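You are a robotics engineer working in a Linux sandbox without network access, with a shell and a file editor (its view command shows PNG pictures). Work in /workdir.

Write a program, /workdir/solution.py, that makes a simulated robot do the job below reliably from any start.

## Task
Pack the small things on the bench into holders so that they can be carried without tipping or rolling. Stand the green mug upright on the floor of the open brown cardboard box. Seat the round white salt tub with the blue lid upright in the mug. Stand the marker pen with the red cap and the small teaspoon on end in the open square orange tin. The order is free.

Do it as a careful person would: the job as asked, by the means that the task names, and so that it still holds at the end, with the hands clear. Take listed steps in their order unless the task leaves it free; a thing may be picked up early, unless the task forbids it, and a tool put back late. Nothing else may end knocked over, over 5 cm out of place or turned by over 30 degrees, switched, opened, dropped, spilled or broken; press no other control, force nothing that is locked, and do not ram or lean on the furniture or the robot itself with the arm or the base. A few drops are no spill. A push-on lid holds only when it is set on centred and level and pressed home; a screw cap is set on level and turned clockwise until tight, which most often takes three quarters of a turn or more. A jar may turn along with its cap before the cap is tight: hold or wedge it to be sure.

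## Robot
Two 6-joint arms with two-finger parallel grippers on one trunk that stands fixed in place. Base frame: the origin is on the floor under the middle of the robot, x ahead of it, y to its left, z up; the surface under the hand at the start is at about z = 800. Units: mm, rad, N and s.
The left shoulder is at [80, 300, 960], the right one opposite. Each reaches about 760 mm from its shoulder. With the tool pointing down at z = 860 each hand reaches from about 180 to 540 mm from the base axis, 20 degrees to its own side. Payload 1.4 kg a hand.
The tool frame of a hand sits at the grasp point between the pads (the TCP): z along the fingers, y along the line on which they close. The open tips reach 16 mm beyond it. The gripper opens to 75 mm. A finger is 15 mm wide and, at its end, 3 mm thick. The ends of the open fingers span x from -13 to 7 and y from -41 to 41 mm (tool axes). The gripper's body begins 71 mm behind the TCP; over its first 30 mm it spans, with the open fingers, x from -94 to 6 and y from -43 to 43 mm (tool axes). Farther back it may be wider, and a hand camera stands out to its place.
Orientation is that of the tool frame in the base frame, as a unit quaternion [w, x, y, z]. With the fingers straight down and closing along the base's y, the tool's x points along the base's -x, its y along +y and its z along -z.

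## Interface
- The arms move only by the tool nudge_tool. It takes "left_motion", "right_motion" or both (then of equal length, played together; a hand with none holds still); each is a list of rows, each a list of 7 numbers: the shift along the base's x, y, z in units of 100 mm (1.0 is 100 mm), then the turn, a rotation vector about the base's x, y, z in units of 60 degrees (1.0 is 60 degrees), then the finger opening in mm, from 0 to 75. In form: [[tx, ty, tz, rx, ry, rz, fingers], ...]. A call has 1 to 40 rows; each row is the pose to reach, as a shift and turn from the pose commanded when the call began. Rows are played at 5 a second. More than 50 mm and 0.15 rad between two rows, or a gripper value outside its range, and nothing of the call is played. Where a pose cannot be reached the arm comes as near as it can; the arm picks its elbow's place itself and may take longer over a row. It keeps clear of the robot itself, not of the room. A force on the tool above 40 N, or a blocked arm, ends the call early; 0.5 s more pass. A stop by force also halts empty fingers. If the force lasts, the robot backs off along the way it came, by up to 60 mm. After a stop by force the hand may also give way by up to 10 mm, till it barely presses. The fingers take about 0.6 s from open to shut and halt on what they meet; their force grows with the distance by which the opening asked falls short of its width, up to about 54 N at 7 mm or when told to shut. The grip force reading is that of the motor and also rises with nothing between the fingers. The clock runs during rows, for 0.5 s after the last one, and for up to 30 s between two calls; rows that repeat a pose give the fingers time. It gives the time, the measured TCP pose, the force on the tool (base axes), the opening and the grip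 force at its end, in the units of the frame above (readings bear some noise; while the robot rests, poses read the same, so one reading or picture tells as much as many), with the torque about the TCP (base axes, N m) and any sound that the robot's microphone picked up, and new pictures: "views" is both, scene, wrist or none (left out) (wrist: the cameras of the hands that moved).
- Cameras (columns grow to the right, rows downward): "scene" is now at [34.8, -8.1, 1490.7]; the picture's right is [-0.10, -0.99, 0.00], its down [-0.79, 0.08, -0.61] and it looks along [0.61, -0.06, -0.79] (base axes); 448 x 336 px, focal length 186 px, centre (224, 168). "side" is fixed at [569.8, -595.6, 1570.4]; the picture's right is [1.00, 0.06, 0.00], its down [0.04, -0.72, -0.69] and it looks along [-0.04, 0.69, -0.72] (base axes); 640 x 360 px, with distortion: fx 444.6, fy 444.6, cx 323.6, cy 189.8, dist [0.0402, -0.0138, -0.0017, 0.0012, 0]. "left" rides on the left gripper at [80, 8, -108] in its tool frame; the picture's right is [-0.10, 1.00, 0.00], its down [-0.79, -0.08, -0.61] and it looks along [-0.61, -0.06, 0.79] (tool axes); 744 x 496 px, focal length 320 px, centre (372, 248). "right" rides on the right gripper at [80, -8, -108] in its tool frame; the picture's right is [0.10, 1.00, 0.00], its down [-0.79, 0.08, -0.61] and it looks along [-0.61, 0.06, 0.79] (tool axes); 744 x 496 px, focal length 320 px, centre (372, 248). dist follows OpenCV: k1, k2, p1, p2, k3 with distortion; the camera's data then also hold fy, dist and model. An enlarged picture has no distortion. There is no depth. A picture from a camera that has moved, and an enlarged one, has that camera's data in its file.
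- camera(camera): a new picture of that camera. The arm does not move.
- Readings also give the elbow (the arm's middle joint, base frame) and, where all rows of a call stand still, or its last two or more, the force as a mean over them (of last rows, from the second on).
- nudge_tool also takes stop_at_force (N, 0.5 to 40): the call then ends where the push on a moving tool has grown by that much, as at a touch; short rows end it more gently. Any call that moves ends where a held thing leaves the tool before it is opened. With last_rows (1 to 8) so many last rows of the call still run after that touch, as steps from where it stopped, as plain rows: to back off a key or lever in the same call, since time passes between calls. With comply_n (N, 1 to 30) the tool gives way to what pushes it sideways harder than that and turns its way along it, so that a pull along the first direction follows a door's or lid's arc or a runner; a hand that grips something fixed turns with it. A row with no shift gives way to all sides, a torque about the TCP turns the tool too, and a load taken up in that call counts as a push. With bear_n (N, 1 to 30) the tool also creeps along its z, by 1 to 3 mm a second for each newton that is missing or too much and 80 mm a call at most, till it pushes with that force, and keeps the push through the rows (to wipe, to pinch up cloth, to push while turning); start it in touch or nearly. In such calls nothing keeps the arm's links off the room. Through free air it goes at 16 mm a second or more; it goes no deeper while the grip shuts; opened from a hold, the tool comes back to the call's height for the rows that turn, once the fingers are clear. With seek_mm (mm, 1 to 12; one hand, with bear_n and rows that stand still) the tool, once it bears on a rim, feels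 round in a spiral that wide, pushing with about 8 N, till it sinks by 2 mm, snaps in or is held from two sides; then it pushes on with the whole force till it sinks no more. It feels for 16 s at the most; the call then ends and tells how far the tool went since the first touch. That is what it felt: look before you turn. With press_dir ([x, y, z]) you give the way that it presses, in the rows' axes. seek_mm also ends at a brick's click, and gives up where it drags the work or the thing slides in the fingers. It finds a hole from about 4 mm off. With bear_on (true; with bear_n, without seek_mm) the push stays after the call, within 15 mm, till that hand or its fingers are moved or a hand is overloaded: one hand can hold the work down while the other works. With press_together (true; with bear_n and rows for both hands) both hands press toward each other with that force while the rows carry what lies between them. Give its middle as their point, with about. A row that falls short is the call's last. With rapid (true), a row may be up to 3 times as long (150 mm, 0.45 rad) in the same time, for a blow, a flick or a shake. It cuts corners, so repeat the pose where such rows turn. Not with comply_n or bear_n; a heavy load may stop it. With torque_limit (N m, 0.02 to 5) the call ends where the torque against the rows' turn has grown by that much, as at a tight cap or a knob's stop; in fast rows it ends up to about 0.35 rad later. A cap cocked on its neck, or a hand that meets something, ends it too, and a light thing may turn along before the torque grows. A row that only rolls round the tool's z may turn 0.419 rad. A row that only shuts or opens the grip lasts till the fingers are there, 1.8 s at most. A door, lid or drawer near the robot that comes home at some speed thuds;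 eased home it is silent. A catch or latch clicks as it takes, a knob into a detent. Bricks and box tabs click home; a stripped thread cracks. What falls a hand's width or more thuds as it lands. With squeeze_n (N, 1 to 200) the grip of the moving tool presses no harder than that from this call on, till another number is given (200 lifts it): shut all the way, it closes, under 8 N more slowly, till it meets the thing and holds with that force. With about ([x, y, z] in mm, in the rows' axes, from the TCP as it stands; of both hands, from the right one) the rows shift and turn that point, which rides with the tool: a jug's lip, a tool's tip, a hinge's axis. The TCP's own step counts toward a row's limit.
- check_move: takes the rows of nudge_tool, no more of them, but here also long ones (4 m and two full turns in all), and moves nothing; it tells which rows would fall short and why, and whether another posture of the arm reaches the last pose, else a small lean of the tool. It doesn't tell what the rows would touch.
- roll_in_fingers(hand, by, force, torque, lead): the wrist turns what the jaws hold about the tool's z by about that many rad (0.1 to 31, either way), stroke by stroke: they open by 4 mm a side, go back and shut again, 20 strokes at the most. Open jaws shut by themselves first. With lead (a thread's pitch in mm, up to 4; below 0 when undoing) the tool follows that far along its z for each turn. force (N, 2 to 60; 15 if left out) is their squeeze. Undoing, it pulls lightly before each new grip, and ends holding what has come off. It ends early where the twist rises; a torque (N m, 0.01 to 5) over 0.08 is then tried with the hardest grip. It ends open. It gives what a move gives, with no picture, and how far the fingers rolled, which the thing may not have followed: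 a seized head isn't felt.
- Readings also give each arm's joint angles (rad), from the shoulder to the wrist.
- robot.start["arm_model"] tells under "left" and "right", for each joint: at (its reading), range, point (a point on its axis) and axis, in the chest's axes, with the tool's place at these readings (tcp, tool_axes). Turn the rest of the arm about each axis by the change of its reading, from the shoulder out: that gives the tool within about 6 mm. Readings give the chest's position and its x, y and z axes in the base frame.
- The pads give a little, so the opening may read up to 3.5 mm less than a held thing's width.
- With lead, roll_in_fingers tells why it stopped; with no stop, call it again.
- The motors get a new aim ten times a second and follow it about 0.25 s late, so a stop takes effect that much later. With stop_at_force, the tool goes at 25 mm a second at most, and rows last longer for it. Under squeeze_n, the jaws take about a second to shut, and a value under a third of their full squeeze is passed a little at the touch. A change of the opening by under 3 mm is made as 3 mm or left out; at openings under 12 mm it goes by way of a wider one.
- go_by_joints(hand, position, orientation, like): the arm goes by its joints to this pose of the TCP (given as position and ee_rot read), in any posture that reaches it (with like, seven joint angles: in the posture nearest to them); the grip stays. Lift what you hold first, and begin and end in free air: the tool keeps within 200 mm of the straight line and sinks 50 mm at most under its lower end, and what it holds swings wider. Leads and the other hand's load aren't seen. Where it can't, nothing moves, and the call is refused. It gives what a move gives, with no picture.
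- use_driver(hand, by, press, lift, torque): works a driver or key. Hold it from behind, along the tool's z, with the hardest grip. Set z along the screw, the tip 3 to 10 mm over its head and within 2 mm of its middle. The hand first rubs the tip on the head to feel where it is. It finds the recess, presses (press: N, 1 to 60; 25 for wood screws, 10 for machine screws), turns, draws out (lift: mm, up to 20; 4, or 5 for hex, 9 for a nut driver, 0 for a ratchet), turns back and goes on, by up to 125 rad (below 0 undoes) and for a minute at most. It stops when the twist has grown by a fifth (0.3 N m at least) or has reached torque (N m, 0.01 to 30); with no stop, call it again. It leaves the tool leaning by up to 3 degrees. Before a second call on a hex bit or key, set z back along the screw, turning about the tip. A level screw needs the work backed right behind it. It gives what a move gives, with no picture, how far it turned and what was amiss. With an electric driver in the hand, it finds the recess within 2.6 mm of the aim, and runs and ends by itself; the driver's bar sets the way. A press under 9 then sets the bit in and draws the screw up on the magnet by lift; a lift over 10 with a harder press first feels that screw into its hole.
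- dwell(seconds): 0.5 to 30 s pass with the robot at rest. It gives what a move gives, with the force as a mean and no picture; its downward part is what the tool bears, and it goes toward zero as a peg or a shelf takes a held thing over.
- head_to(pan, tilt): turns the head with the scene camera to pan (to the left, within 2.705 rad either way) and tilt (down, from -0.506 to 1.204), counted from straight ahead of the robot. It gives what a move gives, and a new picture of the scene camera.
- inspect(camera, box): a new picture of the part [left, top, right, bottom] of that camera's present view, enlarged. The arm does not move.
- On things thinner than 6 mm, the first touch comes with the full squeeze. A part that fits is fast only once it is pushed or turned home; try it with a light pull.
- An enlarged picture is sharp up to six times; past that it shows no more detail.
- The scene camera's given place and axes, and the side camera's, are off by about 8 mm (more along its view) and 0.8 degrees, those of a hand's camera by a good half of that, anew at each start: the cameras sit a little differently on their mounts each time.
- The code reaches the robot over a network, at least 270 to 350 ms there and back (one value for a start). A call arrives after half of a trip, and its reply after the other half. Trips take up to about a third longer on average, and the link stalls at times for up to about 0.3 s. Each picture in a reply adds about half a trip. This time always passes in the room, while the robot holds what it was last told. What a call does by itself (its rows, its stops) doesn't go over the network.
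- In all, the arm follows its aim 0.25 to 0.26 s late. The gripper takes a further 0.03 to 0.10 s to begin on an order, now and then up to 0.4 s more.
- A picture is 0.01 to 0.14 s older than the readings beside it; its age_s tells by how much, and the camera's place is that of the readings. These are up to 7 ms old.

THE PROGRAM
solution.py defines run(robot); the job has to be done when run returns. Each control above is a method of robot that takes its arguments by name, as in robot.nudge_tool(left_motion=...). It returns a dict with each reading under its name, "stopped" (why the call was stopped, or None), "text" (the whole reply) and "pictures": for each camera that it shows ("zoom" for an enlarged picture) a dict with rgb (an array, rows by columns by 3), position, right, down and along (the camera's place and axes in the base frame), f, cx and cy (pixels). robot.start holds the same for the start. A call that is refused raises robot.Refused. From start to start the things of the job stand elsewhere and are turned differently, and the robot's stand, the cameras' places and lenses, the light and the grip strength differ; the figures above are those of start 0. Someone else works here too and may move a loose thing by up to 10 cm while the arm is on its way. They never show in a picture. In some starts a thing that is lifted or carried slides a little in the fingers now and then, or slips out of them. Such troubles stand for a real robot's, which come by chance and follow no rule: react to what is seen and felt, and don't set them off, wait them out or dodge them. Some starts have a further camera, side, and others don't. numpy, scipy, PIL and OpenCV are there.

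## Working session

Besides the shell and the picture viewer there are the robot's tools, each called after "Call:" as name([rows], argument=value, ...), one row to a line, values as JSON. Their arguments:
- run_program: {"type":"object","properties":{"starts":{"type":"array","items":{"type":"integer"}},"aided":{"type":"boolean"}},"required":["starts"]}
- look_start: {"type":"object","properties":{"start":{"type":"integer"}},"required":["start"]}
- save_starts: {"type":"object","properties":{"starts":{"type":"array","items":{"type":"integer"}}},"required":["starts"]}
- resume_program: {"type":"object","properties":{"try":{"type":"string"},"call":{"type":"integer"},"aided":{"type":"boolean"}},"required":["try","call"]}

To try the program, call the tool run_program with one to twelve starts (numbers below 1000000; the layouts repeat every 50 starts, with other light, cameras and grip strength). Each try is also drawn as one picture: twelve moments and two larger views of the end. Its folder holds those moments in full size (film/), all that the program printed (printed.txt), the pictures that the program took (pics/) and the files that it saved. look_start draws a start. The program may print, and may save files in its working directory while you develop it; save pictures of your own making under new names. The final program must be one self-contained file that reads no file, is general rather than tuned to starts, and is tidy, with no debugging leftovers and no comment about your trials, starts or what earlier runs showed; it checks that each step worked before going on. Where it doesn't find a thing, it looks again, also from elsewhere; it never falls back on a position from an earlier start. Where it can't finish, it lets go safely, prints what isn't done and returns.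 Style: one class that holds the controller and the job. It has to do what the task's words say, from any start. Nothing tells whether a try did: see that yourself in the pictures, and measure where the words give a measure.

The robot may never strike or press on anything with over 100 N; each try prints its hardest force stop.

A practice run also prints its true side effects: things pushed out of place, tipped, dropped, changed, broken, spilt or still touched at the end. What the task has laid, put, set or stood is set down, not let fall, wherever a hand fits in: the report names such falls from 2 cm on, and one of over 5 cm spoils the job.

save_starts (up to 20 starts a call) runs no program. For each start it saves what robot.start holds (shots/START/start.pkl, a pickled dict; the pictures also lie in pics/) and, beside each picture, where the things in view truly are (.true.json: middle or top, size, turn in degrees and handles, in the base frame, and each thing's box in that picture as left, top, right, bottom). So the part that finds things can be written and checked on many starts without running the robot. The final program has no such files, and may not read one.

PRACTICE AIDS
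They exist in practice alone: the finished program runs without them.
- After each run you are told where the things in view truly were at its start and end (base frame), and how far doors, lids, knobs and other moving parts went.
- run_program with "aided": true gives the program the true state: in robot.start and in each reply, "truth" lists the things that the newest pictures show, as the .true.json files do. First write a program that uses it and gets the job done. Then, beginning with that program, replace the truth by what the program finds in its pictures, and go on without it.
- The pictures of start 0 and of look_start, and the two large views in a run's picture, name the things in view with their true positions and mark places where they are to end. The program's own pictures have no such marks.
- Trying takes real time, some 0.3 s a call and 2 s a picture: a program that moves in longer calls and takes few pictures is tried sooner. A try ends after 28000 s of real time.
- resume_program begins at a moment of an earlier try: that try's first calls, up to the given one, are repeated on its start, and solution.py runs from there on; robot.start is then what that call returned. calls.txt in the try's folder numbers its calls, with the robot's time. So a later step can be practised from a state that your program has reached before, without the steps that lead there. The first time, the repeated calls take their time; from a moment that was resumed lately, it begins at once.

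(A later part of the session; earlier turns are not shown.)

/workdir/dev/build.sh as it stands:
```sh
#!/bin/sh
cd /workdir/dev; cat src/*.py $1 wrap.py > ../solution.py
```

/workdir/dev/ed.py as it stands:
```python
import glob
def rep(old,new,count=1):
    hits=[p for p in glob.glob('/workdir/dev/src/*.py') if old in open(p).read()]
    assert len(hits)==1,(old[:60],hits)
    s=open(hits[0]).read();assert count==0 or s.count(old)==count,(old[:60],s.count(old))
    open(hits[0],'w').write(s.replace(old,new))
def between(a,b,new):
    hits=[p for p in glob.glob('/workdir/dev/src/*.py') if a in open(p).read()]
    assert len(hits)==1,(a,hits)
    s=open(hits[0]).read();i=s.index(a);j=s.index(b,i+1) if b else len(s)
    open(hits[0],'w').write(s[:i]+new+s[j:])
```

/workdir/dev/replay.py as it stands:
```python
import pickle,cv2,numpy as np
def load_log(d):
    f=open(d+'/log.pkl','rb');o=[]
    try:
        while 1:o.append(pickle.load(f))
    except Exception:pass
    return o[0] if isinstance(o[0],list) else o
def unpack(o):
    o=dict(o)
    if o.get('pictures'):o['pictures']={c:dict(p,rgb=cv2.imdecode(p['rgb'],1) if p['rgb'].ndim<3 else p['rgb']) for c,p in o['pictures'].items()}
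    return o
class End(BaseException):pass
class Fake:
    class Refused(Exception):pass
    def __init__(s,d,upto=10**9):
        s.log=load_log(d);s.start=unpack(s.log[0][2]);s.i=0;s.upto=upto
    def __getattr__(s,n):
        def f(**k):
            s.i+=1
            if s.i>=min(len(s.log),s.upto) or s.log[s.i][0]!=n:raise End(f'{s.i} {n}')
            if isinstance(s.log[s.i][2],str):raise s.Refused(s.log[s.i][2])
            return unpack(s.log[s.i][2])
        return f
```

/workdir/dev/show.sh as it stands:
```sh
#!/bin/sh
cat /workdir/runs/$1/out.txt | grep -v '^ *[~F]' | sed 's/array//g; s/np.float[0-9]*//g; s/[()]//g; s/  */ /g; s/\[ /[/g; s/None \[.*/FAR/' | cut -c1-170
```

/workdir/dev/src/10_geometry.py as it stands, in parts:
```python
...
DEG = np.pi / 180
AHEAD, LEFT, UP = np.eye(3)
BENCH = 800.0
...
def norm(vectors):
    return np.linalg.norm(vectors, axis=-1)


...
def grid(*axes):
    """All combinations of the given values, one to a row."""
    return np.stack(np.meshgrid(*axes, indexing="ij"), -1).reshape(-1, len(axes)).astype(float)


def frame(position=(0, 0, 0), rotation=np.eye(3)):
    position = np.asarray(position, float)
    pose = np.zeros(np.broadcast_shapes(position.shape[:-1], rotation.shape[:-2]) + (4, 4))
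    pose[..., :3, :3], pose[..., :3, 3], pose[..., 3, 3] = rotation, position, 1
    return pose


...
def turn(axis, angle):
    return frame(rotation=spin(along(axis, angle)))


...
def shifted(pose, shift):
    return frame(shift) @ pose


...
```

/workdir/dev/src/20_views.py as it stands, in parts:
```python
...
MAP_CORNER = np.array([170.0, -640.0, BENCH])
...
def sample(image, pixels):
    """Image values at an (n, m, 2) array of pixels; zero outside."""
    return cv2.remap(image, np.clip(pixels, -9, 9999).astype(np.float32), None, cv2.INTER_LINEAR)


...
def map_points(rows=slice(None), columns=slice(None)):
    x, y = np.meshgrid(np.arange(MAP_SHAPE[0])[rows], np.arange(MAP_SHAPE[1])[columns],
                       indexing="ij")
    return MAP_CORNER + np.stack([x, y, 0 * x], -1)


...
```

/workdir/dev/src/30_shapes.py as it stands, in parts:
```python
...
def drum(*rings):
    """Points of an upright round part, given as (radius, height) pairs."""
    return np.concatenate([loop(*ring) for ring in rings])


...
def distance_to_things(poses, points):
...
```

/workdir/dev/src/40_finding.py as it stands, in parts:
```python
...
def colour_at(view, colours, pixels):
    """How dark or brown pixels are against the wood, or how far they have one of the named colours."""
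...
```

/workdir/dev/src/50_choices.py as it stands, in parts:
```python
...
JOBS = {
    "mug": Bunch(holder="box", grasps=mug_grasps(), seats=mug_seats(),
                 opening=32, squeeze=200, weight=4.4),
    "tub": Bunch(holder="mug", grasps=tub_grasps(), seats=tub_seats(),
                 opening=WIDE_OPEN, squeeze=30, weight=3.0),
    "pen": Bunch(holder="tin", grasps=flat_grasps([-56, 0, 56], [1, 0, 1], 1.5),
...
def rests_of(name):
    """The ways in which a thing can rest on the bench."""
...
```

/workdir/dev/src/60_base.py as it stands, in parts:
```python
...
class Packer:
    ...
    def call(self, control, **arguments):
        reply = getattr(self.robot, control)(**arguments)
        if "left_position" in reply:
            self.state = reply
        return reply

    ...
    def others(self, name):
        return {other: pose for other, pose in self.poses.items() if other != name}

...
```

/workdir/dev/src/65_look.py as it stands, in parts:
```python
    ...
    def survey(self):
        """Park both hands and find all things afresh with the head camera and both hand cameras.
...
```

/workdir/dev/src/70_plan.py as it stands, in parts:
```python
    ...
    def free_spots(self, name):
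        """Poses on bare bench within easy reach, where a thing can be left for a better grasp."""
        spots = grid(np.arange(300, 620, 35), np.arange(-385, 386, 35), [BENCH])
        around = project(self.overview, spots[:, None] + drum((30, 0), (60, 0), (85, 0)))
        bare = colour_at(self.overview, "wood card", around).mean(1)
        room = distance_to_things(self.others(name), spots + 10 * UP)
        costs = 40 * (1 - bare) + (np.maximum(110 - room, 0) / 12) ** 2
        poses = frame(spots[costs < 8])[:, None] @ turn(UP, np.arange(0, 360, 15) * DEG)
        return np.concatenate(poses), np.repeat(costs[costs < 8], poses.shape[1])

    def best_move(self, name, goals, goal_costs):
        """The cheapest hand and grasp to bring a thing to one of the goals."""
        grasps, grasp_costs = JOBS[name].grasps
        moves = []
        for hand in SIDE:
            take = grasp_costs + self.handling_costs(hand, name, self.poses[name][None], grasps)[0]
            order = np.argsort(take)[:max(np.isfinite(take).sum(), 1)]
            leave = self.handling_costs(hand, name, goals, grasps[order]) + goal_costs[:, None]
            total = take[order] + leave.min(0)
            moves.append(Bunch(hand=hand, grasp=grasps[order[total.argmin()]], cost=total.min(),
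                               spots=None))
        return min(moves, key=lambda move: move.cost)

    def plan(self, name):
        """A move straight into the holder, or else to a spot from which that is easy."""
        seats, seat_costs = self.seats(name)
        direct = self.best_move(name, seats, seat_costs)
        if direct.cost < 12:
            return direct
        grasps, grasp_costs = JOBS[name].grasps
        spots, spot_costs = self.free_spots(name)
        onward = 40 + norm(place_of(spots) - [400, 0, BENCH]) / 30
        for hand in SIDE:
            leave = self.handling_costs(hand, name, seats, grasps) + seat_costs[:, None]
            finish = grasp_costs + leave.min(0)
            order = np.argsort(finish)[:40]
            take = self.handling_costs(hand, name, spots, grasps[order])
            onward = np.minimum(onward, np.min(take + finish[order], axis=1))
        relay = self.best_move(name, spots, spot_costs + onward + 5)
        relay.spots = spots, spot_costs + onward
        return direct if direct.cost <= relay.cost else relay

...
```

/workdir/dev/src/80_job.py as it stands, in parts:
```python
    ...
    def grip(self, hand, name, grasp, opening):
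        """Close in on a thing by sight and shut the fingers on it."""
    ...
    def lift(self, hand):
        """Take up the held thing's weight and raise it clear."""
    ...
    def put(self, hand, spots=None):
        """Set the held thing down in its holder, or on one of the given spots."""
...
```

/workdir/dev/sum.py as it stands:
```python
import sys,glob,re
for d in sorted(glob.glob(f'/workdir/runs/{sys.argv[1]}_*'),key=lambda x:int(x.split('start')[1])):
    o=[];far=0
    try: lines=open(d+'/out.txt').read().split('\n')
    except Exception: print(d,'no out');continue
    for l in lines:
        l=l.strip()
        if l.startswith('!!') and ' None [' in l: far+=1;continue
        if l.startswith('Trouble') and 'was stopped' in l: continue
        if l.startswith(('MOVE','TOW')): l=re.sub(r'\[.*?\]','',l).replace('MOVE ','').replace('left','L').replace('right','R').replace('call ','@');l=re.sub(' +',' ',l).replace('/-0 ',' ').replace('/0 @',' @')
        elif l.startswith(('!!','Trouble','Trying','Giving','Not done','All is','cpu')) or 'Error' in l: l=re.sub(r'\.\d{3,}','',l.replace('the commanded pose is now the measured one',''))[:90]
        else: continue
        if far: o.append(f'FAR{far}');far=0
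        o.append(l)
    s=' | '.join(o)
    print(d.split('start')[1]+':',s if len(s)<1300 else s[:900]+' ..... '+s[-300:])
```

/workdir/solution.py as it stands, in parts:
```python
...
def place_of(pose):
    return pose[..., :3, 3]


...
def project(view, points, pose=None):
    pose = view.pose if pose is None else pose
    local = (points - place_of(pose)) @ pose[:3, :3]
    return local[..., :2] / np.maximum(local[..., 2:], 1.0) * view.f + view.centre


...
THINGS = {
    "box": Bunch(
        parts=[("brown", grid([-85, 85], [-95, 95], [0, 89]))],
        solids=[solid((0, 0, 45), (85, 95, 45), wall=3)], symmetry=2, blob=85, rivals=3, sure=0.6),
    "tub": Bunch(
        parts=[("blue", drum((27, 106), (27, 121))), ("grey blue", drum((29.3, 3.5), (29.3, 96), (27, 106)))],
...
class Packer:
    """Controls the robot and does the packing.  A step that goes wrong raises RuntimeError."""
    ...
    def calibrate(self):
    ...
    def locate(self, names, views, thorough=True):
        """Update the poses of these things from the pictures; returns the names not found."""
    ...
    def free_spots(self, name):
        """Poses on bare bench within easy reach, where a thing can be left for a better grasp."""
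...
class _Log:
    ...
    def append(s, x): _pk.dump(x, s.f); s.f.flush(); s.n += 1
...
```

```bash
cd /workdir/dev && cat > spots.py <<'E'
import sys,io,contextlib;sys.path.insert(0,'/workdir')
from solution import *
from replay import *
ims=[]
for d in sys.argv[1:]:
    r=Fake('/workdir/runs/'+d,20);j=Packer(r)
    with contextlib.redirect_stdout(io.StringIO()):
        try:j.calibrate()
        except End:pass
        j.locate(THINGS,[j.overview])
    v=j.overview;im=np.ascontiguousarray(v.rgb.astype(np.uint8)[...,::-1])
    p,c=j.free_spots('spoon');m=v.colours['wood card']>50;im[m]=im[m]*[0.6,1,0.6]
    for q,k in zip(project(v,place_of(p[::24])),c[::24]):cv2.circle(im,tuple(q.astype(int).tolist()),9,(0,0,255) if k<3 else (255,0,0),-1)
    ims.append(cv2.resize(im,(720,326),interpolation=cv2.INTER_AREA))
cv2.imwrite('/tmp/a.png',np.vstack([np.hstack(ims[i:i+2]) for i in range(0,len(ims),2)]))
E
python3 spots.py 024_start21 024_start26 024_start18 019_start0 023_start12 024_start27
```

```text
Traceback (most recent call last):
  File "/workdir/dev/spots.py", line 10, in <module>
    j.locate(THINGS,[j.overview])
    ~~~~~~~~^^^^^^^^^^^^^^^^^^^^^
  File "/workdir/solution.py", line 1148, in locate
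    for batch in islice(self.guesses(name, views), None if thorough else 1):
                 ~~~~~~^^^^^^^^^^^^^^^^^^^^^^^^^^^^^^^^^^^^^^^^^^^^^^^^^^^^
  File "/workdir/solution.py", line 1135, in guesses
    yield search(views[0], name, rests_of(name)[0])
          ~~~~~~^^^^^^^^^^^^^^^^^^^^^^^^^^^^^^^^^^^
  File "/workdir/solution.py", line 653, in search
    plan = colour_at(view, colours, project(view, spots)) * sample(view.seen, project(view, spots))
                                    ~~~~~~~^^^^^^^^^^^^^
  File "/workdir/solution.py", line 247, in project
    pose = view.pose if pose is None else pose
           ^^^^^^^^^
AttributeError: 'NoneType' object has no attribute 'pose'
```

View /tmp/a.png

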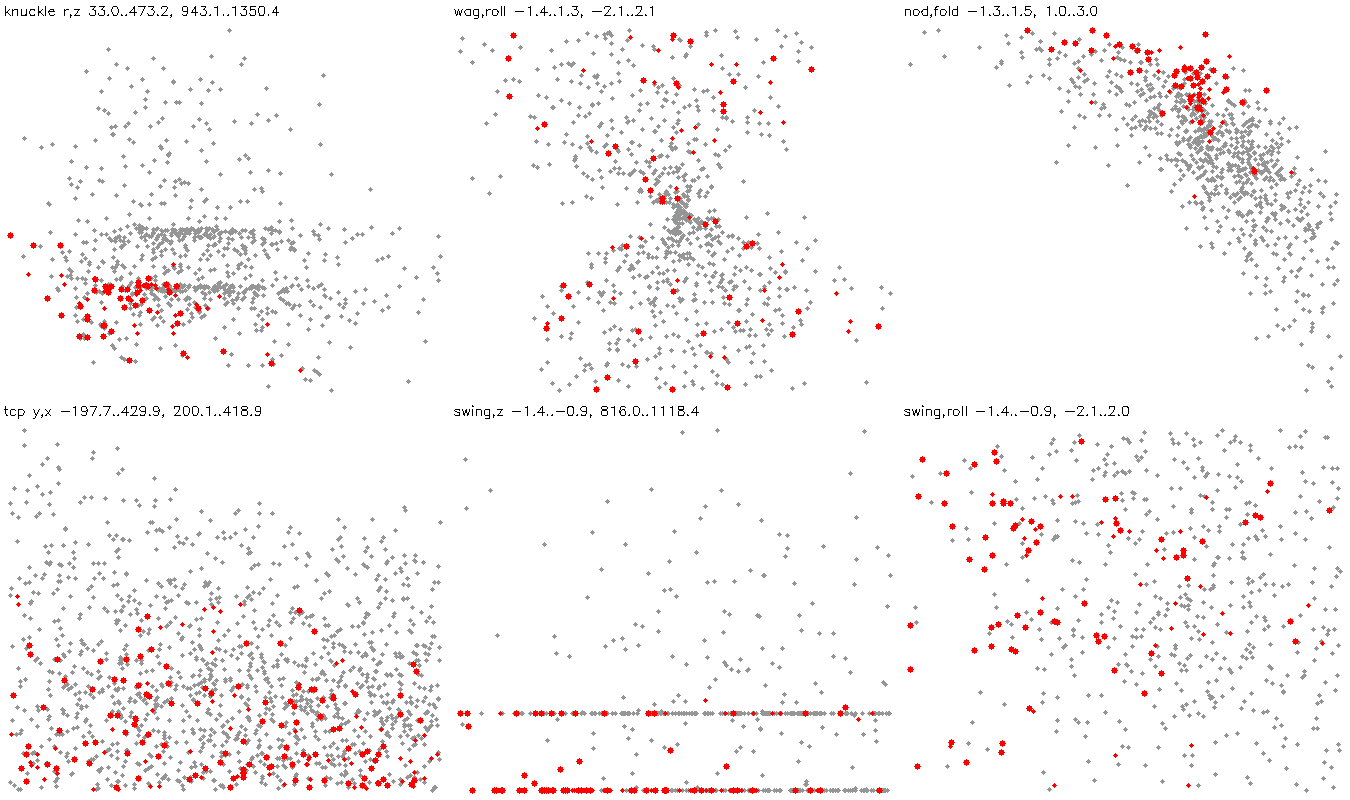

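```bash
cd /workdir/dev && sed -i 's/+d,20)/+d,26)/' spots.py && python3 spots.py 024_start21 024_start26 024_start18 019_start0 023_start12 024_start27 && echo ok
```

```text
ok
```

View /tmp/a.png

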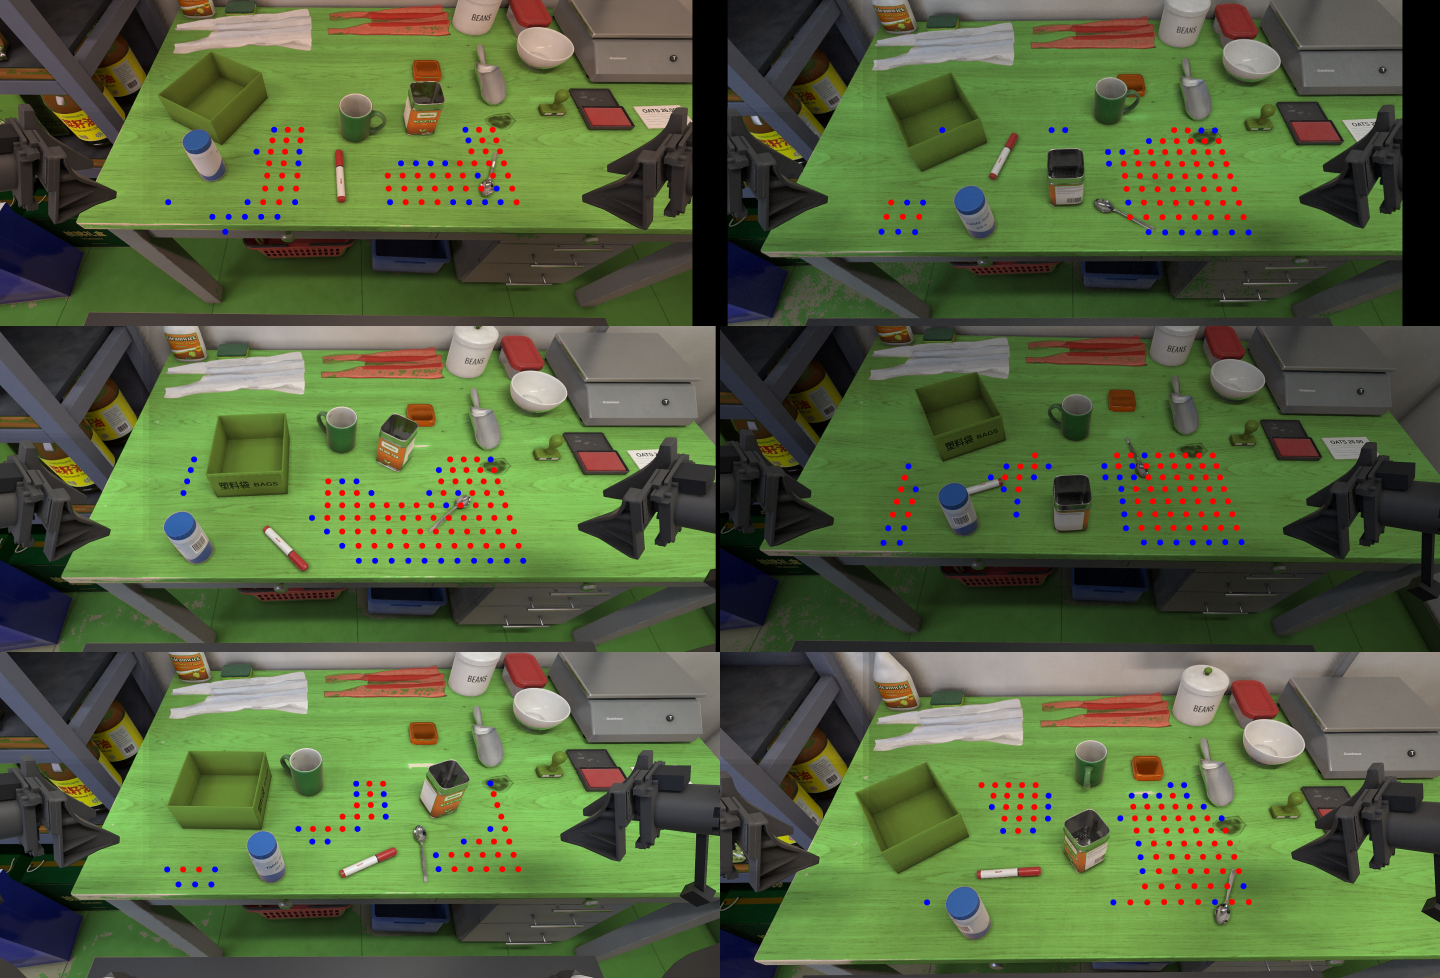

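```bash
cd /workdir/dev && python3 - <<'E'
from ed import *
between('        bare = colour_at(self.overview','    def best_move','''        bare = colour_at(self.overview, "wood card", around) * (colour_at(self.overview, "dark", around) < 0.9)
        room = distance_to_things(self.others(name), spots + 10 * UP)
        costs = 50 * (1 - bare.mean(1)) + (np.maximum(110 - room, 0) / 12) ** 2
        free = (costs < 8) & (room > 83)
        poses = frame(spots[free])[:, None] @ turn(UP, np.arange(0, 360, 15) * DEG)
        return poses.reshape(-1, 4, 4), np.repeat(costs[free], poses.shape[1])

''')
rep('''        if direct.cost < 12:
            return direct
        grasps, grasp_costs = JOBS[name].grasps
        spots, spot_costs = self.free_spots(name)
''','''        spots, spot_costs = self.free_spots(name)
        if direct.cost < 12 or not len(spots):
            return direct
        grasps, grasp_costs = JOBS[name].grasps
''')
E
./build.sh; sed -i "s/m=v.colours\['wood card'\]>50/m=(v.colours['wood card']>50)\&(v.colours['dark']<90)/" spots.py; python3 spots.py 024_start21 024_start26 019_start0 023_start12 && echo ok
```

```text
ok
```

View /tmp/a.png

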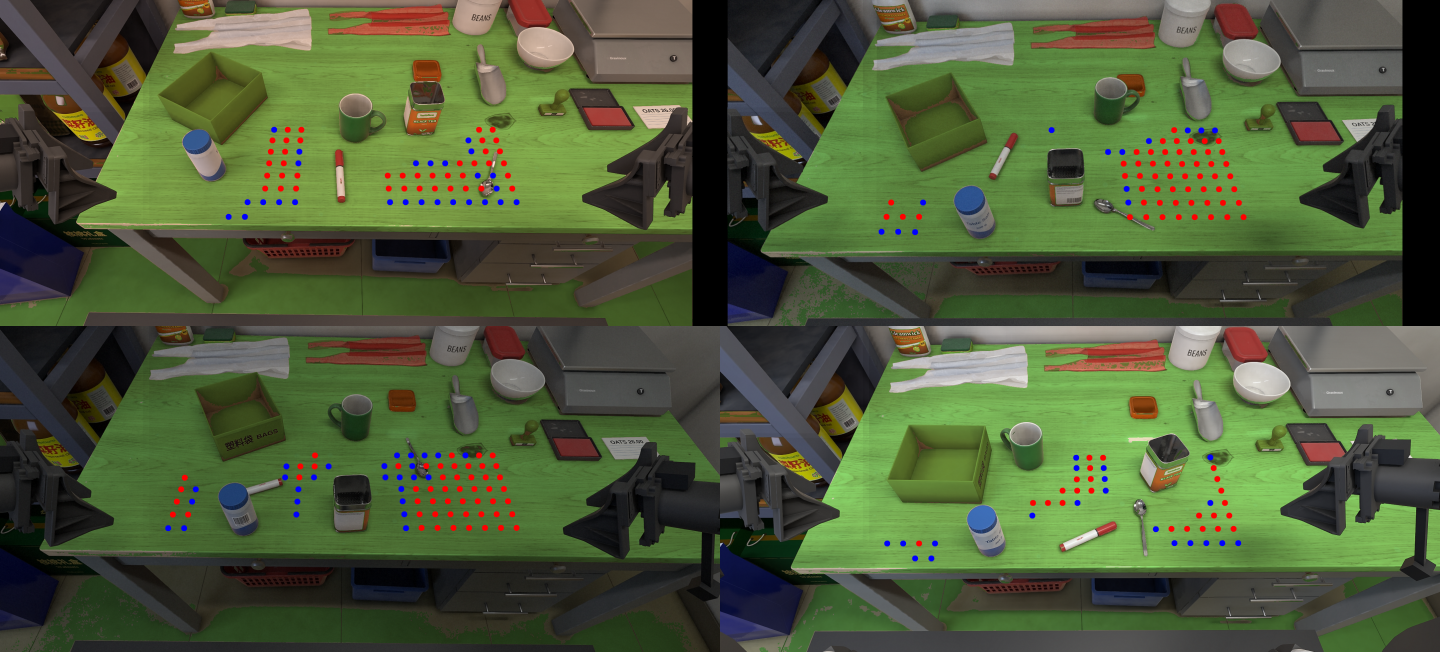

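```bash
cd /workdir/dev && python3 - <<'E'
from ed import *
between('        spots = grid(np.arange(300, 620, 35)','        poses = frame(spots[free])','''        wood = colour_at(self.overview, "wood card", project(self.overview, map_points()[::5, ::5]))
        patches = cv2.connectedComponents(np.uint8(wood > 0.5), connectivity=4)[1]
        top = np.float32(patches == np.bincount(patches[patches > 0]).argmax())
        spots = grid(np.arange(300, 620, 35), np.arange(-385, 386, 35), [BENCH])
        around = spots[:, None] + drum((30, 0), (60, 0), (85, 0))
        bare = sample(top, (around - MAP_CORNER)[..., [1, 0]] / 5).mean(1)
        room = distance_to_things(self.others(name), spots + 10 * UP)
        costs = 50 * (1 - bare) + (np.maximum(110 - room, 0) / 12) ** 2
        free = (costs < 8) & (room > 83) & (norm(spots[:, :2]) < 600)
''')
E
cat > lay_down.py <<'E'


_cal = Packer.calibrate
def _calibrate(self):
    _cal(self); self.survey()
    name = ['tub', 'mug'][int(self.poses['tin'][1, 3] > -100)]
    spots, costs = self.free_spots(name)
    rest = shifted(rests_of(name)[1], -BENCH * UP - 55 * AHEAD)
    spots = spots @ rest
    if name == 'tub':
        spots = spots @ turn(UP, self.random.integers(0, 36, len(spots)) * 10 * DEG)
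    move = self.best_move(name, spots, costs)
    print('MOVE lay', name, move.hand, move.cost)
    self.grip(move.hand, name, move.grasp, JOBS[name].opening); self.lift(move.hand); self.put(move.hand, (spots, costs))
    del self.poses[name]
    self.call('dwell', seconds=5)
Packer.calibrate = _calibrate
del JOBS['pen'], JOBS['spoon']
E
./build.sh; python3 spots.py 024_start21 024_start26; ./build.sh lay_down.py
```

```text
(no output)
```

Call:
run_program(starts=[59,68,69,76,62])

```text
start 59: the program ran to its end; ended at 544 s after 428 calls; force stops 0; side effects: none; picture: runs/026_start59/film.png
truly, at the start (base frame, mm): mug middle [483.0, 4.0, 847.0], turned 72.0 degrees; bag box top [538.0, 223.0, 804.0], turned 60.0 degrees; salt tub middle [328.0, 185.0, 861.0], turned -29.0 degrees; marker pen middle [331.0, 44.0, 809.0], turned -60.0 degrees; black tea tin middle [476.0, -180.0, 856.0], turned -104.0 degrees; teaspoon middle [321.0, -181.0, 807.0], turned -84.0 degrees; box for folded bags middle [538.0, 223.0, 845.0], turned 60.0 degrees; rubber stamp middle [580.0, -540.0, 839.0], turned -90.0 degrees; left packing bench drawer middle [573.0, 138.0, 672.0], slid to 0.0 (shut 0.0, open 620.0); flour scoop middle [710.0, -395.0, 821.0], turned 0.0 degrees; lid middle [730.0, -230.0, 809.0], turned -90.0 degrees; ink pad middle [590.0, -670.0, 808.0], turned -90.0 degrees
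truly, at the end (base frame, mm): mug middle [540.0, 241.0, 851.0], turned 89.0 degrees; bag box top [538.0, 223.0, 804.0], turned 60.0 degrees; salt tub middle [543.0, 222.0, 872.0], turned 149.0 degrees; marker pen middle [331.0, 44.0, 809.0], turned -60.0 degrees; black tea tin middle [476.0, -180.0, 856.0], turned -104.0 degrees; teaspoon middle [321.0, -181.0, 807.0], turned -84.0 degrees; box for folded bags middle [538.0, 223.0, 845.0], turned 60.0 degrees; rubber stamp middle [580.0, -540.0, 839.0], turned -90.0 degrees
truly, parts that move: left packing bench drawer slides from 0 (shut) to 620 (open) mm: 0 at the start, 0 to 0 on the way, 0 at the end; price checker switch turns from -7 (shut) to 7 (open) degrees: -7 at the start, -7 to -7 on the way, -7 at the end; right packing bench drawer slides from 0 (shut) to 620 (open) mm: 0 at the start, 0 to 0 on the way, 0 at the end

start 68: the program ran to its end; ended at 433 s after 302 calls; force stops 0; side effects: none; picture: runs/026_start68/film.png
truly, at the start (base frame, mm): mug middle [687.0, 12.0, 847.0], turned 58.0 degrees; bag box top [600.0, 218.0, 804.0], turned -87.0 degrees; salt tub middle [359.0, 305.0, 861.0], turned -156.0 degrees; marker pen middle [363.0, 120.0, 809.0], turned -135.0 degrees; black tea tin middle [625.0, -139.0, 856.0], turned -125.0 degrees; teaspoon middle [452.0, -253.0, 807.0], turned -50.0 degrees; box for folded bags middle [600.0, 218.0, 845.0], turned -87.0 degrees; rubber stamp middle [630.0, -540.0, 839.0], turned -90.0 degrees; left packing bench drawer middle [623.0, 138.0, 672.0], slid to 0.0 (shut 0.0, open 620.0); flour scoop middle [760.0, -395.0, 821.0], turned 0.0 degrees; lid middle [780.0, -230.0, 809.0], turned -90.0 degrees; right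 packing bench drawer middle [623.0, -578.0, 672.0], slid to 0.0 (shut 0.0, open 620.0); ink pad middle [640.0, -670.0, 808.0], turned -90.0 degrees
truly, at the end (base frame, mm): mug middle [596.0, 226.0, 851.0], turned 53.0 degrees; bag box top [600.0, 218.0, 804.0], turned -87.0 degrees; salt tub middle [588.0, 210.0, 872.0], turned -163.0 degrees; marker pen middle [363.0, 120.0, 809.0], turned -135.0 degrees; black tea tin middle [625.0, -139.0, 856.0], turned -125.0 degrees; teaspoon middle [452.0, -253.0, 807.0], turned -50.0 degrees; box for folded bags middle [600.0, 218.0, 845.0], turned -87.0 degrees; rubber stamp middle [630.0, -540.0, 839.0], turned -90.0 degrees
truly, parts that move: left packing bench drawer slides from 0 (shut) to 620 (open) mm: 0 at the start, 0 to 0 on the way, 0 at the end; right packing bench drawer slides from 0 (shut) to 620 (open) mm: 0 at the start, 0 to 0 on the way, 0 at the end; top steel chest drawer slides from 0 (shut) to 455 (open) mm: 0 at the start, 0 to 0 on the way, 0 at the end

start 69: the program ran to its end; ended at 1223 s after 422 calls; force stops 0; side effects: mug tipped; picture: runs/026_start69/film.png
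truly, at the start (base frame, mm): mug middle [687.0, -35.0, 847.0], turned -61.0 degrees; bag box top [644.0, 210.0, 804.0], turned 64.0 degrees; salt tub middle [319.0, 235.0, 861.0], turned -179.0 degrees; marker pen middle [298.0, 89.0, 809.0], turned -122.0 degrees; black tea tin middle [500.0, -24.0, 856.0], turned 10.0 degrees; teaspoon middle [366.0, -217.0, 807.0], turned 80.0 degrees; box for folded bags middle [644.0, 210.0, 845.0], turned 64.0 degrees; lid middle [730.0, -280.0, 809.0], turned -90.0 degrees; rubber stamp middle [580.0, -590.0, 839.0], turned -90.0 degrees; left packing bench drawer middle [573.0, 88.0, 672.0], slid to 0.0 (shut 0.0, open 620.0)
truly, at the end (base frame, mm): mug middle [462.0, 394.0, 831.0], turned 51.0 degrees; bag box top [644.0, 210.0, 804.0], turned 64.0 degrees; salt tub middle [319.0, 235.0, 861.0], turned -179.0 degrees; marker pen middle [298.0, 89.0, 809.0], turned -122.0 degrees; black tea tin middle [500.0, -24.0, 856.0], turned 10.0 degrees; teaspoon middle [366.0, -217.0, 807.0], turned 80.0 degrees; rubber stamp middle [580.0, -590.0, 839.0], turned -90.0 degrees; box for folded bags middle [644.0, 210.0, 845.0], turned 64.0 degrees
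truly, parts that move: left packing bench drawer slides from 0 (shut) to 620 (open) mm: 0 at the start, 0 to 0 on the way, 0 at the end; price checker switch turns from -7 (shut) to 7 (open) degrees: -7 at the start, -7 to -7 on the way, -7 at the end

start 76: the program ran to its end; ended at 637 s after 456 calls; force stops 0; side effects: mug tipped; picture: runs/026_start76/film.png
truly, at the start (base frame, mm): mug middle [675.0, -127.0, 847.0], turned -91.0 degrees; bag box top [620.0, 320.0, 804.0], turned 121.0 degrees; salt tub middle [355.0, 180.0, 861.0], turned -62.0 degrees; marker pen middle [537.0, 150.0, 809.0], turned -18.0 degrees; black tea tin middle [439.0, 2.0, 856.0], turned -178.0 degrees; teaspoon middle [378.0, -122.0, 807.0], turned 63.0 degrees; box for folded bags middle [620.0, 320.0, 845.0], turned 121.0 degrees; rubber stamp middle [630.0, -490.0, 839.0], turned -90.0 degrees; left packing bench drawer middle [623.0, 188.0, 672.0], slid to 0.0 (shut 0.0, open 620.0); flour scoop middle [760.0, -345.0, 821.0], turned 0.0 degrees; right packing bench drawer middle [623.0, -528.0, 672.0], slid to 0.0 (shut 0.0, open 620.0); ink pad middle [640.0, -620.0, 808.0], turned -90.0 degrees; lid middle [780.0, -180.0, 809.0], turned -90.0 degrees
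truly, at the end (base frame, mm): mug middle [480.0, -317.0, 848.0], turned 55.0 degrees; bag box top [620.0, 320.0, 804.0], turned 121.0 degrees; salt tub middle [355.0, 180.0, 861.0], turned -62.0 degrees; marker pen middle [537.0, 150.0, 809.0], turned -18.0 degrees; black tea tin middle [439.0, 2.0, 856.0], turned -178.0 degrees; teaspoon middle [378.0, -122.0, 807.0], turned 63.0 degrees; box for folded bags middle [620.0, 320.0, 845.0], turned 121.0 degrees; rubber stamp middle [630.0, -490.0, 839.0], turned -90.0 degrees
truly, parts that move: left packing bench drawer slides from 0 (shut) to 620 (open) mm: 0 at the start, 0 to 0 on the way, 0 at the end; right packing bench drawer slides from 0 (shut) to 620 (open) mm: 0 at the start, 0 to 0 on the way, 0 at the end; price checker switch turns from -7 (shut) to 7 (open) degrees: -7 at the start, -7 to -7 on the way, -7 at the end

start 62: the program ran to its end; ended at 416 s after 309 calls; force stops 0; side effects: none; picture: runs/026_start62/film.png
truly, at the start (base frame, mm): mug middle [603.0, 105.0, 847.0], turned 63.0 degrees; bag box top [547.0, 287.0, 804.0], turned -1.0 degrees; salt tub middle [353.0, 156.0, 861.0], turned -31.0 degrees; marker pen middle [368.0, -55.0, 809.0], turned -65.0 degrees; black tea tin middle [532.0, -234.0, 856.0], turned -69.0 degrees; teaspoon middle [394.0, -176.0, 807.0], turned -1.0 degrees; box for folded bags middle [547.0, 287.0, 845.0], turned -1.0 degrees; rubber stamp middle [630.0, -540.0, 839.0], turned -90.0 degrees; left packing bench drawer middle [623.0, 138.0, 672.0], slid to 0.0 (shut 0.0, open 620.0); flour scoop middle [760.0, -395.0, 821.0], turned 0.0 degrees; lid middle [780.0, -230.0, 809.0], turned -90.0 degrees; right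 packing bench drawer middle [623.0, -578.0, 672.0], slid to 0.0 (shut 0.0, open 620.0); ink pad middle [640.0, -670.0, 808.0], turned -90.0 degrees
truly, at the end (base frame, mm): mug middle [579.0, 303.0, 851.0], turned 87.0 degrees; bag box top [547.0, 287.0, 804.0], turned -2.0 degrees; salt tub middle [582.0, 285.0, 872.0], turned -10.0 degrees; marker pen middle [368.0, -55.0, 809.0], turned -65.0 degrees; black tea tin middle [532.0, -234.0, 856.0], turned -69.0 degrees; teaspoon middle [394.0, -176.0, 807.0], turned -1.0 degrees; box for folded bags middle [547.0, 287.0, 845.0], turned -2.0 degrees; rubber stamp middle [630.0, -540.0, 839.0], turned -90.0 degrees
truly, parts that move: left packing bench drawer slides from 0 (shut) to 620 (open) mm: 0 at the start, 0 to 0 on the way, 0 at the end; right packing bench drawer slides from 0 (shut) to 620 (open) mm: 0 at the start, 0 to 0 on the way, 0 at the end
```

```bash
cd /workdir/dev && python3 sum.py 026 | cut -c1-700; ./show.sh 026_start69 | grep "locate mug" | sed -n 4,9p;  ./show.sh 026_start76 | grep "locate mug" | sed -n 4,7p; python3 - <<'E'
import cv2,glob,numpy as np
a=cv2.imread(sorted(glob.glob('/workdir/runs/026_start69/*survey_scene.jpg'))[0]);b=cv2.imread(sorted(glob.glob('/workdir/runs/026_start76/*survey_scene.jpg'))[0])
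cv2.imwrite('/tmp/a.png',np.hstack([a[250:700,200:800],b[250:700,1250:1850]]))
E
```

```text
59: lay tub R 2.0147801109412553 | mug L 0.0 -33/28 @123 | tub R 12.8 relay 60/-20 @198 | tub L 5.7 -33/70 @244 | Trouble: the tub is nowhere to be seen. | Trouble: the tub is nowhere to be seen. | Trouble: the tub is nowhere to be seen. | All is packed. | cpu 75 MB 398
62: lay tub R 1.9410339048831937 | mug L 0.1 -32/40 @124 | tub R 13.7 relay -90/-36/10 @186 | Trouble: the tub is not where it was. | FAR1 | tub R 15.8 relay -90/-20 @200 | tub L 7.1 -45/54 @258 | All is packed. | cpu 47 MB 383
68: lay tub R 2.13417162526611 | FAR2 | mug L 6.3 -26/66 @128 | tub R 12.8 relay -75/-20/20 @189 | tub L 5.7 -35/70 @245 | All is packed. | cpu 39 MB 385
69: lay mug L 7.893272632811108 | Trouble: the mug is nowhere to be seen. | Trouble: the mug is nowhere to be seen. | Trouble: the mug is nowhere to be seen. | Trouble: the mug is nowhere to be seen. | Trouble: the mug is nowhere to be seen. | Trouble: the mug is nowhere to be seen. | Trouble: the mug is nowhere to be seen. | Trouble: the mug is nowhere to be seen. | Not done: the mug is not in the box; the tub is not in the mug. | cpu 723 MB 399
76: lay mug R 2.3738341564451138 | TOW R 42/-10/-33 @123 | Trouble: the fingers missed the mug. | mug R 9.9 relay -136/-50/62 @194 | Trouble: the mug is not where it was. | mug L 1.5 -15/130/88 @247 | Trouble: the left hand cannot get to the mug. | mug L 11.0 -16/140/88 @311 | FAR2 | Trouble: the mug is not where it was. | mug L 10.3 relay 164/-110/-88 @355 | Trouble: the mug is not where it was. | mug R 8.8 relay -16/70/-62 @371 | Trouble: the right hand cannot get to the mug. | FAR1 | mug R 7.6 relay -93/0 @431 | Trouble: the mug is not where it was. | mug R 6.7 relay 26/15 @445 | Trouble: the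 mug is not where it was. | Not done: the mug is not in the box; the tub is not in the mug. | cpu 
 locate mug [[504.3, -19.9, 800. ], 143, 0.08, 0.89, [500. , -17.8, 800. ], 156, 0.07, 1.2]
 locate mug [[684.7, 582. , 839. ], 78, 0.16, 2.0, [658.3, 641.3, 839. ], 8, 0.16, 2.0]
 locate mug [[563.8, -25.6, 839. ], -97, 0.15, 1.26, [1084.1, 404. , 839. ], -65, 0.15, 3.0]
 locate mug [[564. , -31.8, 839. ], 81, 0.14, 1.38, [1096.5, 384. , 839. ], -76, 0.12, 2.99]
 locate mug []
 locate mug [[429.1, -119.3, 839. ], -33, 0.25, 0.09, [564.3, -24.8, 839. ], -97, 0.24, 0.4]
 locate mug [[435. , 5.7, 800. ], 153, 0.1, 1.34, [434.8, 4.7, 800. ], -158, 0.08, 1.47]
 locate mug [[730.6, -398.6, 839. ], 44, 0.11, 3.0, [435. , 5.7, 800. ], 153, 0.1, 1.34]
 locate mug [[479.7, -346.5, 839. ], 133, 0.66, 2.51, [479.4, -346.2, 839. ], 132, 0.66, 2.51]
 locate mug [[482.6, -359.4, 839. ], -45, 0.24, 2.34]
```

View /tmp/a.png

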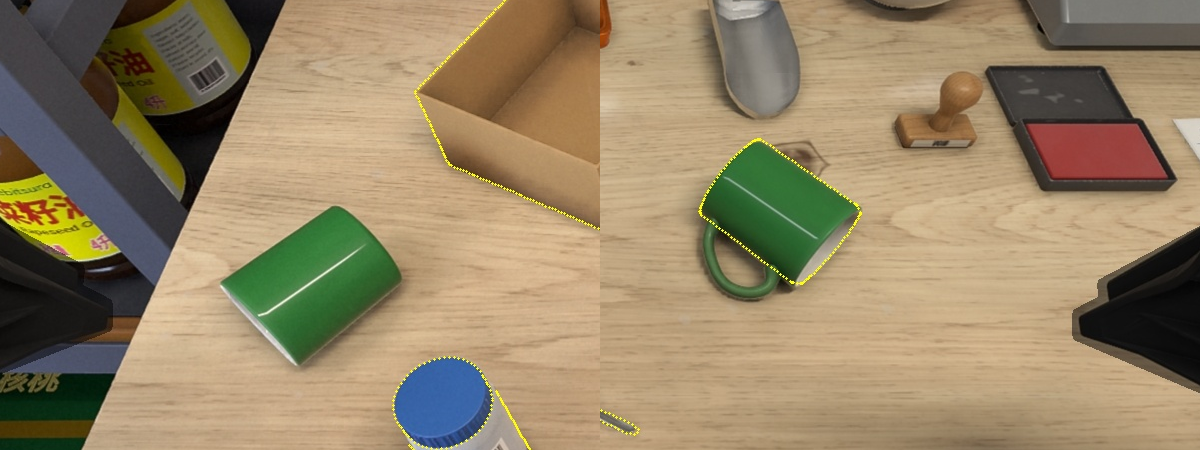

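```bash
cd /workdir/dev && ./show.sh 026_start59 | sed -n '/MOVE tub left/,$p' | grep -v -E "lower|take look|locate (box|tin|pen|spoon)" | cut -c1-120 | awk 'NR<16 || /Trouble|All/ {print} {a[NR]=$0} END{for(i=NR-7;i<NR;i++)print a[i]}'; ls ../runs/026_start59 | grep survey_scene;  python3 - <<'E'
import cv2,glob,numpy as np
f=sorted(glob.glob('/workdir/runs/026_start59/*survey_scene.jpg'));h=sorted(glob.glob('/workdir/runs/026_start59/*held_scene.jpg'))[-1]
a=cv2.imread(f[-3]);b=cv2.imread(h)
cv2.imwrite('/tmp/a.png',np.hstack([a[100:500,550:1050],cv2.resize(b,None,fx=400/b.shape[0],fy=400/b.shape[0])]))
E
```

```text
MOVE tub left 5.7 [0. 0. 108.] -33/70/0 call 244
 grip 57.5 29.0 [-1.4, 0.5, 0.9] [-1.1 -1.2 0.6]
 in hand [-0.3 0.1 0.2 -0. -0.5 0. ] 0.5 0.99 [0.49] 57.5
 put cost 4.782030451192661
 holder [0.3 0.1 0. 0. 0. 1. ] 0.88 [0.91, 0.53] [[-0., -0.], [-0., 1.]]
 in hand [0. 0.8 -0.7 -0.3 0.2 1. ] 0.37 0.98 [0.36, 0.49, 0.48] 57.5
 unloaded [546.7 222. 913.9]
 locate tub [[542.7, 219.1, 811. ], 41, 0.14, 1.52]
 locate mug [[542.5, 222.1, 804. ], 89, 0.88, 1.69]
 locate tub [[543.3, 219.2, 811. ], 50, 0.15, 1.51]
 locate tub [[215.3, 557.3, 800. ], -5, 0.19, 1.81, [536.4, 215.4, 811. ], -1, 0.15, 1.5]
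 locate tub [[543. , 218.9, 811. ], 85, 0.15, 1.51, [542.6, 218.7, 811. ], -175, 0.14, 1.49]
 locate tub [[215.3, 557.3, 800. ], -5, 0.19, 1.81, [229.4, -176.1, 829. ], 89, 0.16, 2.46]
 locate tub [[526.1, 234.3, 800. ], 0, 0.35, 1.72, [812.8, 58.5, 829. ], 148, 0.13, 2.32]
 locate tub [[108.7, 2.6, 829. ], -4, 0.32, 1.77, [334.7, -17.8, 829. ], 176, 0.17, 3.0]
Trouble: the tub is nowhere to be seen.
Trouble: the tub is nowhere to be seen.
Trouble: the tub is nowhere to be seen.
All is packed.
 locate tub [[214.3, 556. , 800. ], 2, 0.2, 1.8, [207.5, -78. , 800. ], -8, 0.13, 2.47]
 locate tub [[542.1, 218.8, 811. ], 115, 0.14, 1.49, [542.1, 218.8, 811. ], -20, 0.14, 1.49]
 locate tub [[214.3, 556. , 800. ], 2, 0.2, 1.8, [229.4, -175.7, 829. ], 89, 0.15, 2.49]
 locate tub [[527.3, 233.4, 800. ], 4, 0.35, 1.7, [800.3, 64.1, 829. ], 147, 0.12, 2.25]
 locate tub [[544.4, 220.5, 800. ], 3, 0.38, 1.39, [215.8, -122.9, 829. ], 91, 0.17, 2.57]
 locate mug [[542.4, 222.1, 804. ], 89, 0.87, 1.7]
All is packed.
v0123_survey_scene.jpg
v0198_survey_scene.jpg
v0318_survey_scene.jpg
v0355_survey_scene.jpg
v0392_survey_scene.jpg
v0429_survey_scene.jpg
```

View /tmp/a.png

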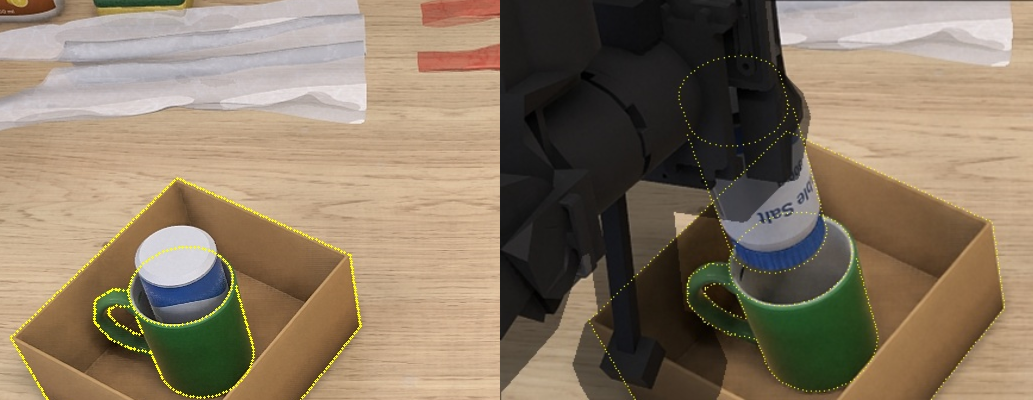

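```bash
cd /workdir/dev && for s in 59 62 68; do ./show.sh 026_start$s | sed -n '/MOVE lay/,$p' | grep -E "locate tub|MOVE" | cut -c1-120 | head -11; done;  python3 - <<'E'
import cv2,glob,numpy as np
o=[]
for s in (59,62,68):
    a=cv2.imread(sorted(glob.glob(f'/workdir/runs/026_start{s}/*survey_scene.jpg'))[0]);o.append(a[330:800,1150:1650])
cv2.imwrite('/tmp/a.png',np.hstack(o))
E
```

```text
MOVE lay tub right 2.0147801109412553
 locate tub [[214.3, 556.3, 800. ], 9, 0.19, 1.82, [204.8, -77.3, 800. ], -2, 0.13, 2.57]
 locate tub [[489.4, -11.9, 807. ], 37, 0.03, 1.58, [487.6, -12.9, 807. ], -13, 0.03, 1.57]
 locate tub [[299.1, -450.4, 829. ], 60, 0.52, 2.0, [214.3, 556.3, 800. ], 9, 0.19, 1.82]
 locate tub [[300.4, -450.1, 829. ], 61, 0.52, 2.0, [353.3, -339.8, 829. ], -80, 0.17, 2.0]
 locate tub [[105.6, -23.8, 829. ], -4, 0.26, 1.65, [211.8, 270.4, 829. ], -91, 0.17, 2.14]
MOVE mug left 0.0 [-36.8 4.6 88.4] -33/28/0 call 123
 locate tub [[215.3, 556.9, 800. ], -9, 0.2, 1.82, [208.4, -78.2, 800. ], 4, 0.1, 2.47]
 locate tub [[537.1, 219.8, 810.5], 78, 0.03, 1.51, [537.1, 219.8, 810.5], -147, 0.03, 1.51]
 locate tub [[298.5, -450.4, 829. ], 60, 0.52, 2.0, [215.3, 556.9, 800. ], -9, 0.2, 1.82]
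 locate tub [[302.2, -443.9, 829. ], 60, 0.56, 2.0, [353.7, -338.3, 829. ], -80, 0.17, 2.0]
MOVE lay tub right 1.9410339048831937
 locate tub [[218. , -74.3, 800. ], -3, 0.19, 2.46, [223.9, -145.2, 800. ], -1, 0.1, 2.53]
 locate tub [[597.2, 79.1, 807. ], 165, 0.03, 1.57, [597.2, 79.1, 807. ], 30, 0.03, 1.57]
 locate tub [[376.1, -464. , 829. ], 90, 0.53, 2.0, [247. , -48.2, 829. ], -90, 0.28, 2.32]
 locate tub [[376. , -344.9, 829. ], -90, 0.63, 2.0, [374.3, -370. , 829. ], -88, 0.46, 1.96]
MOVE mug left 0.1 [-36.6 -2. 87.8] -32/40/0 call 124
 locate tub [[376.3, -345. , 829. ], -90, 0.62, 2.0]
MOVE tub right 13.7 relay [0. 0. 108.] -90/-36/10 call 186
 locate tub [[376.2, -344.9, 829. ], -90, 0.62, 2.0]
MOVE tub right 15.8 relay [0. 0. 108.] -90/-20/0 call 200
 locate tub [[514.9, -69. , 800. ], 35, 0.97, 3.0]
MOVE lay tub right 2.13417162526611
 locate tub [[230.1, -68.2, 800. ], 4, 0.2, 2.74, [230.1, -138.3, 800. ], 2, 0.19, 2.59]
 locate tub [[671.9, -0.7, 807. ], 111, 0.02, 1.55, [671.8, -0.2, 807. ], 49, 0.02, 1.52]
 locate tub [[430.2, -471. , 829. ], 105, 0.55, 2.0, [247.9, -170.4, 829. ], 90, 0.4, 2.49]
 locate tub [[396.5, -348.2, 829. ], -75, 0.64, 2.0]
MOVE mug left 6.3 [-32.9 -12.1 89.2] -26/66/0 call 128
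 locate tub [[396.6, -348.1, 829. ], -75, 0.64, 2.0]
MOVE tub right 12.8 relay [0. 0. 108.] -75/-20/20 call 189
 locate tub [[443.4, 3.1, 800. ], 25, 1.0, 3.0]
MOVE tub left 5.7 [0. 0. 108.] -35/70/0 call 245
 locate tub [[581.3, 218.7, 811. ], 59, 0.79, 1.52]
```

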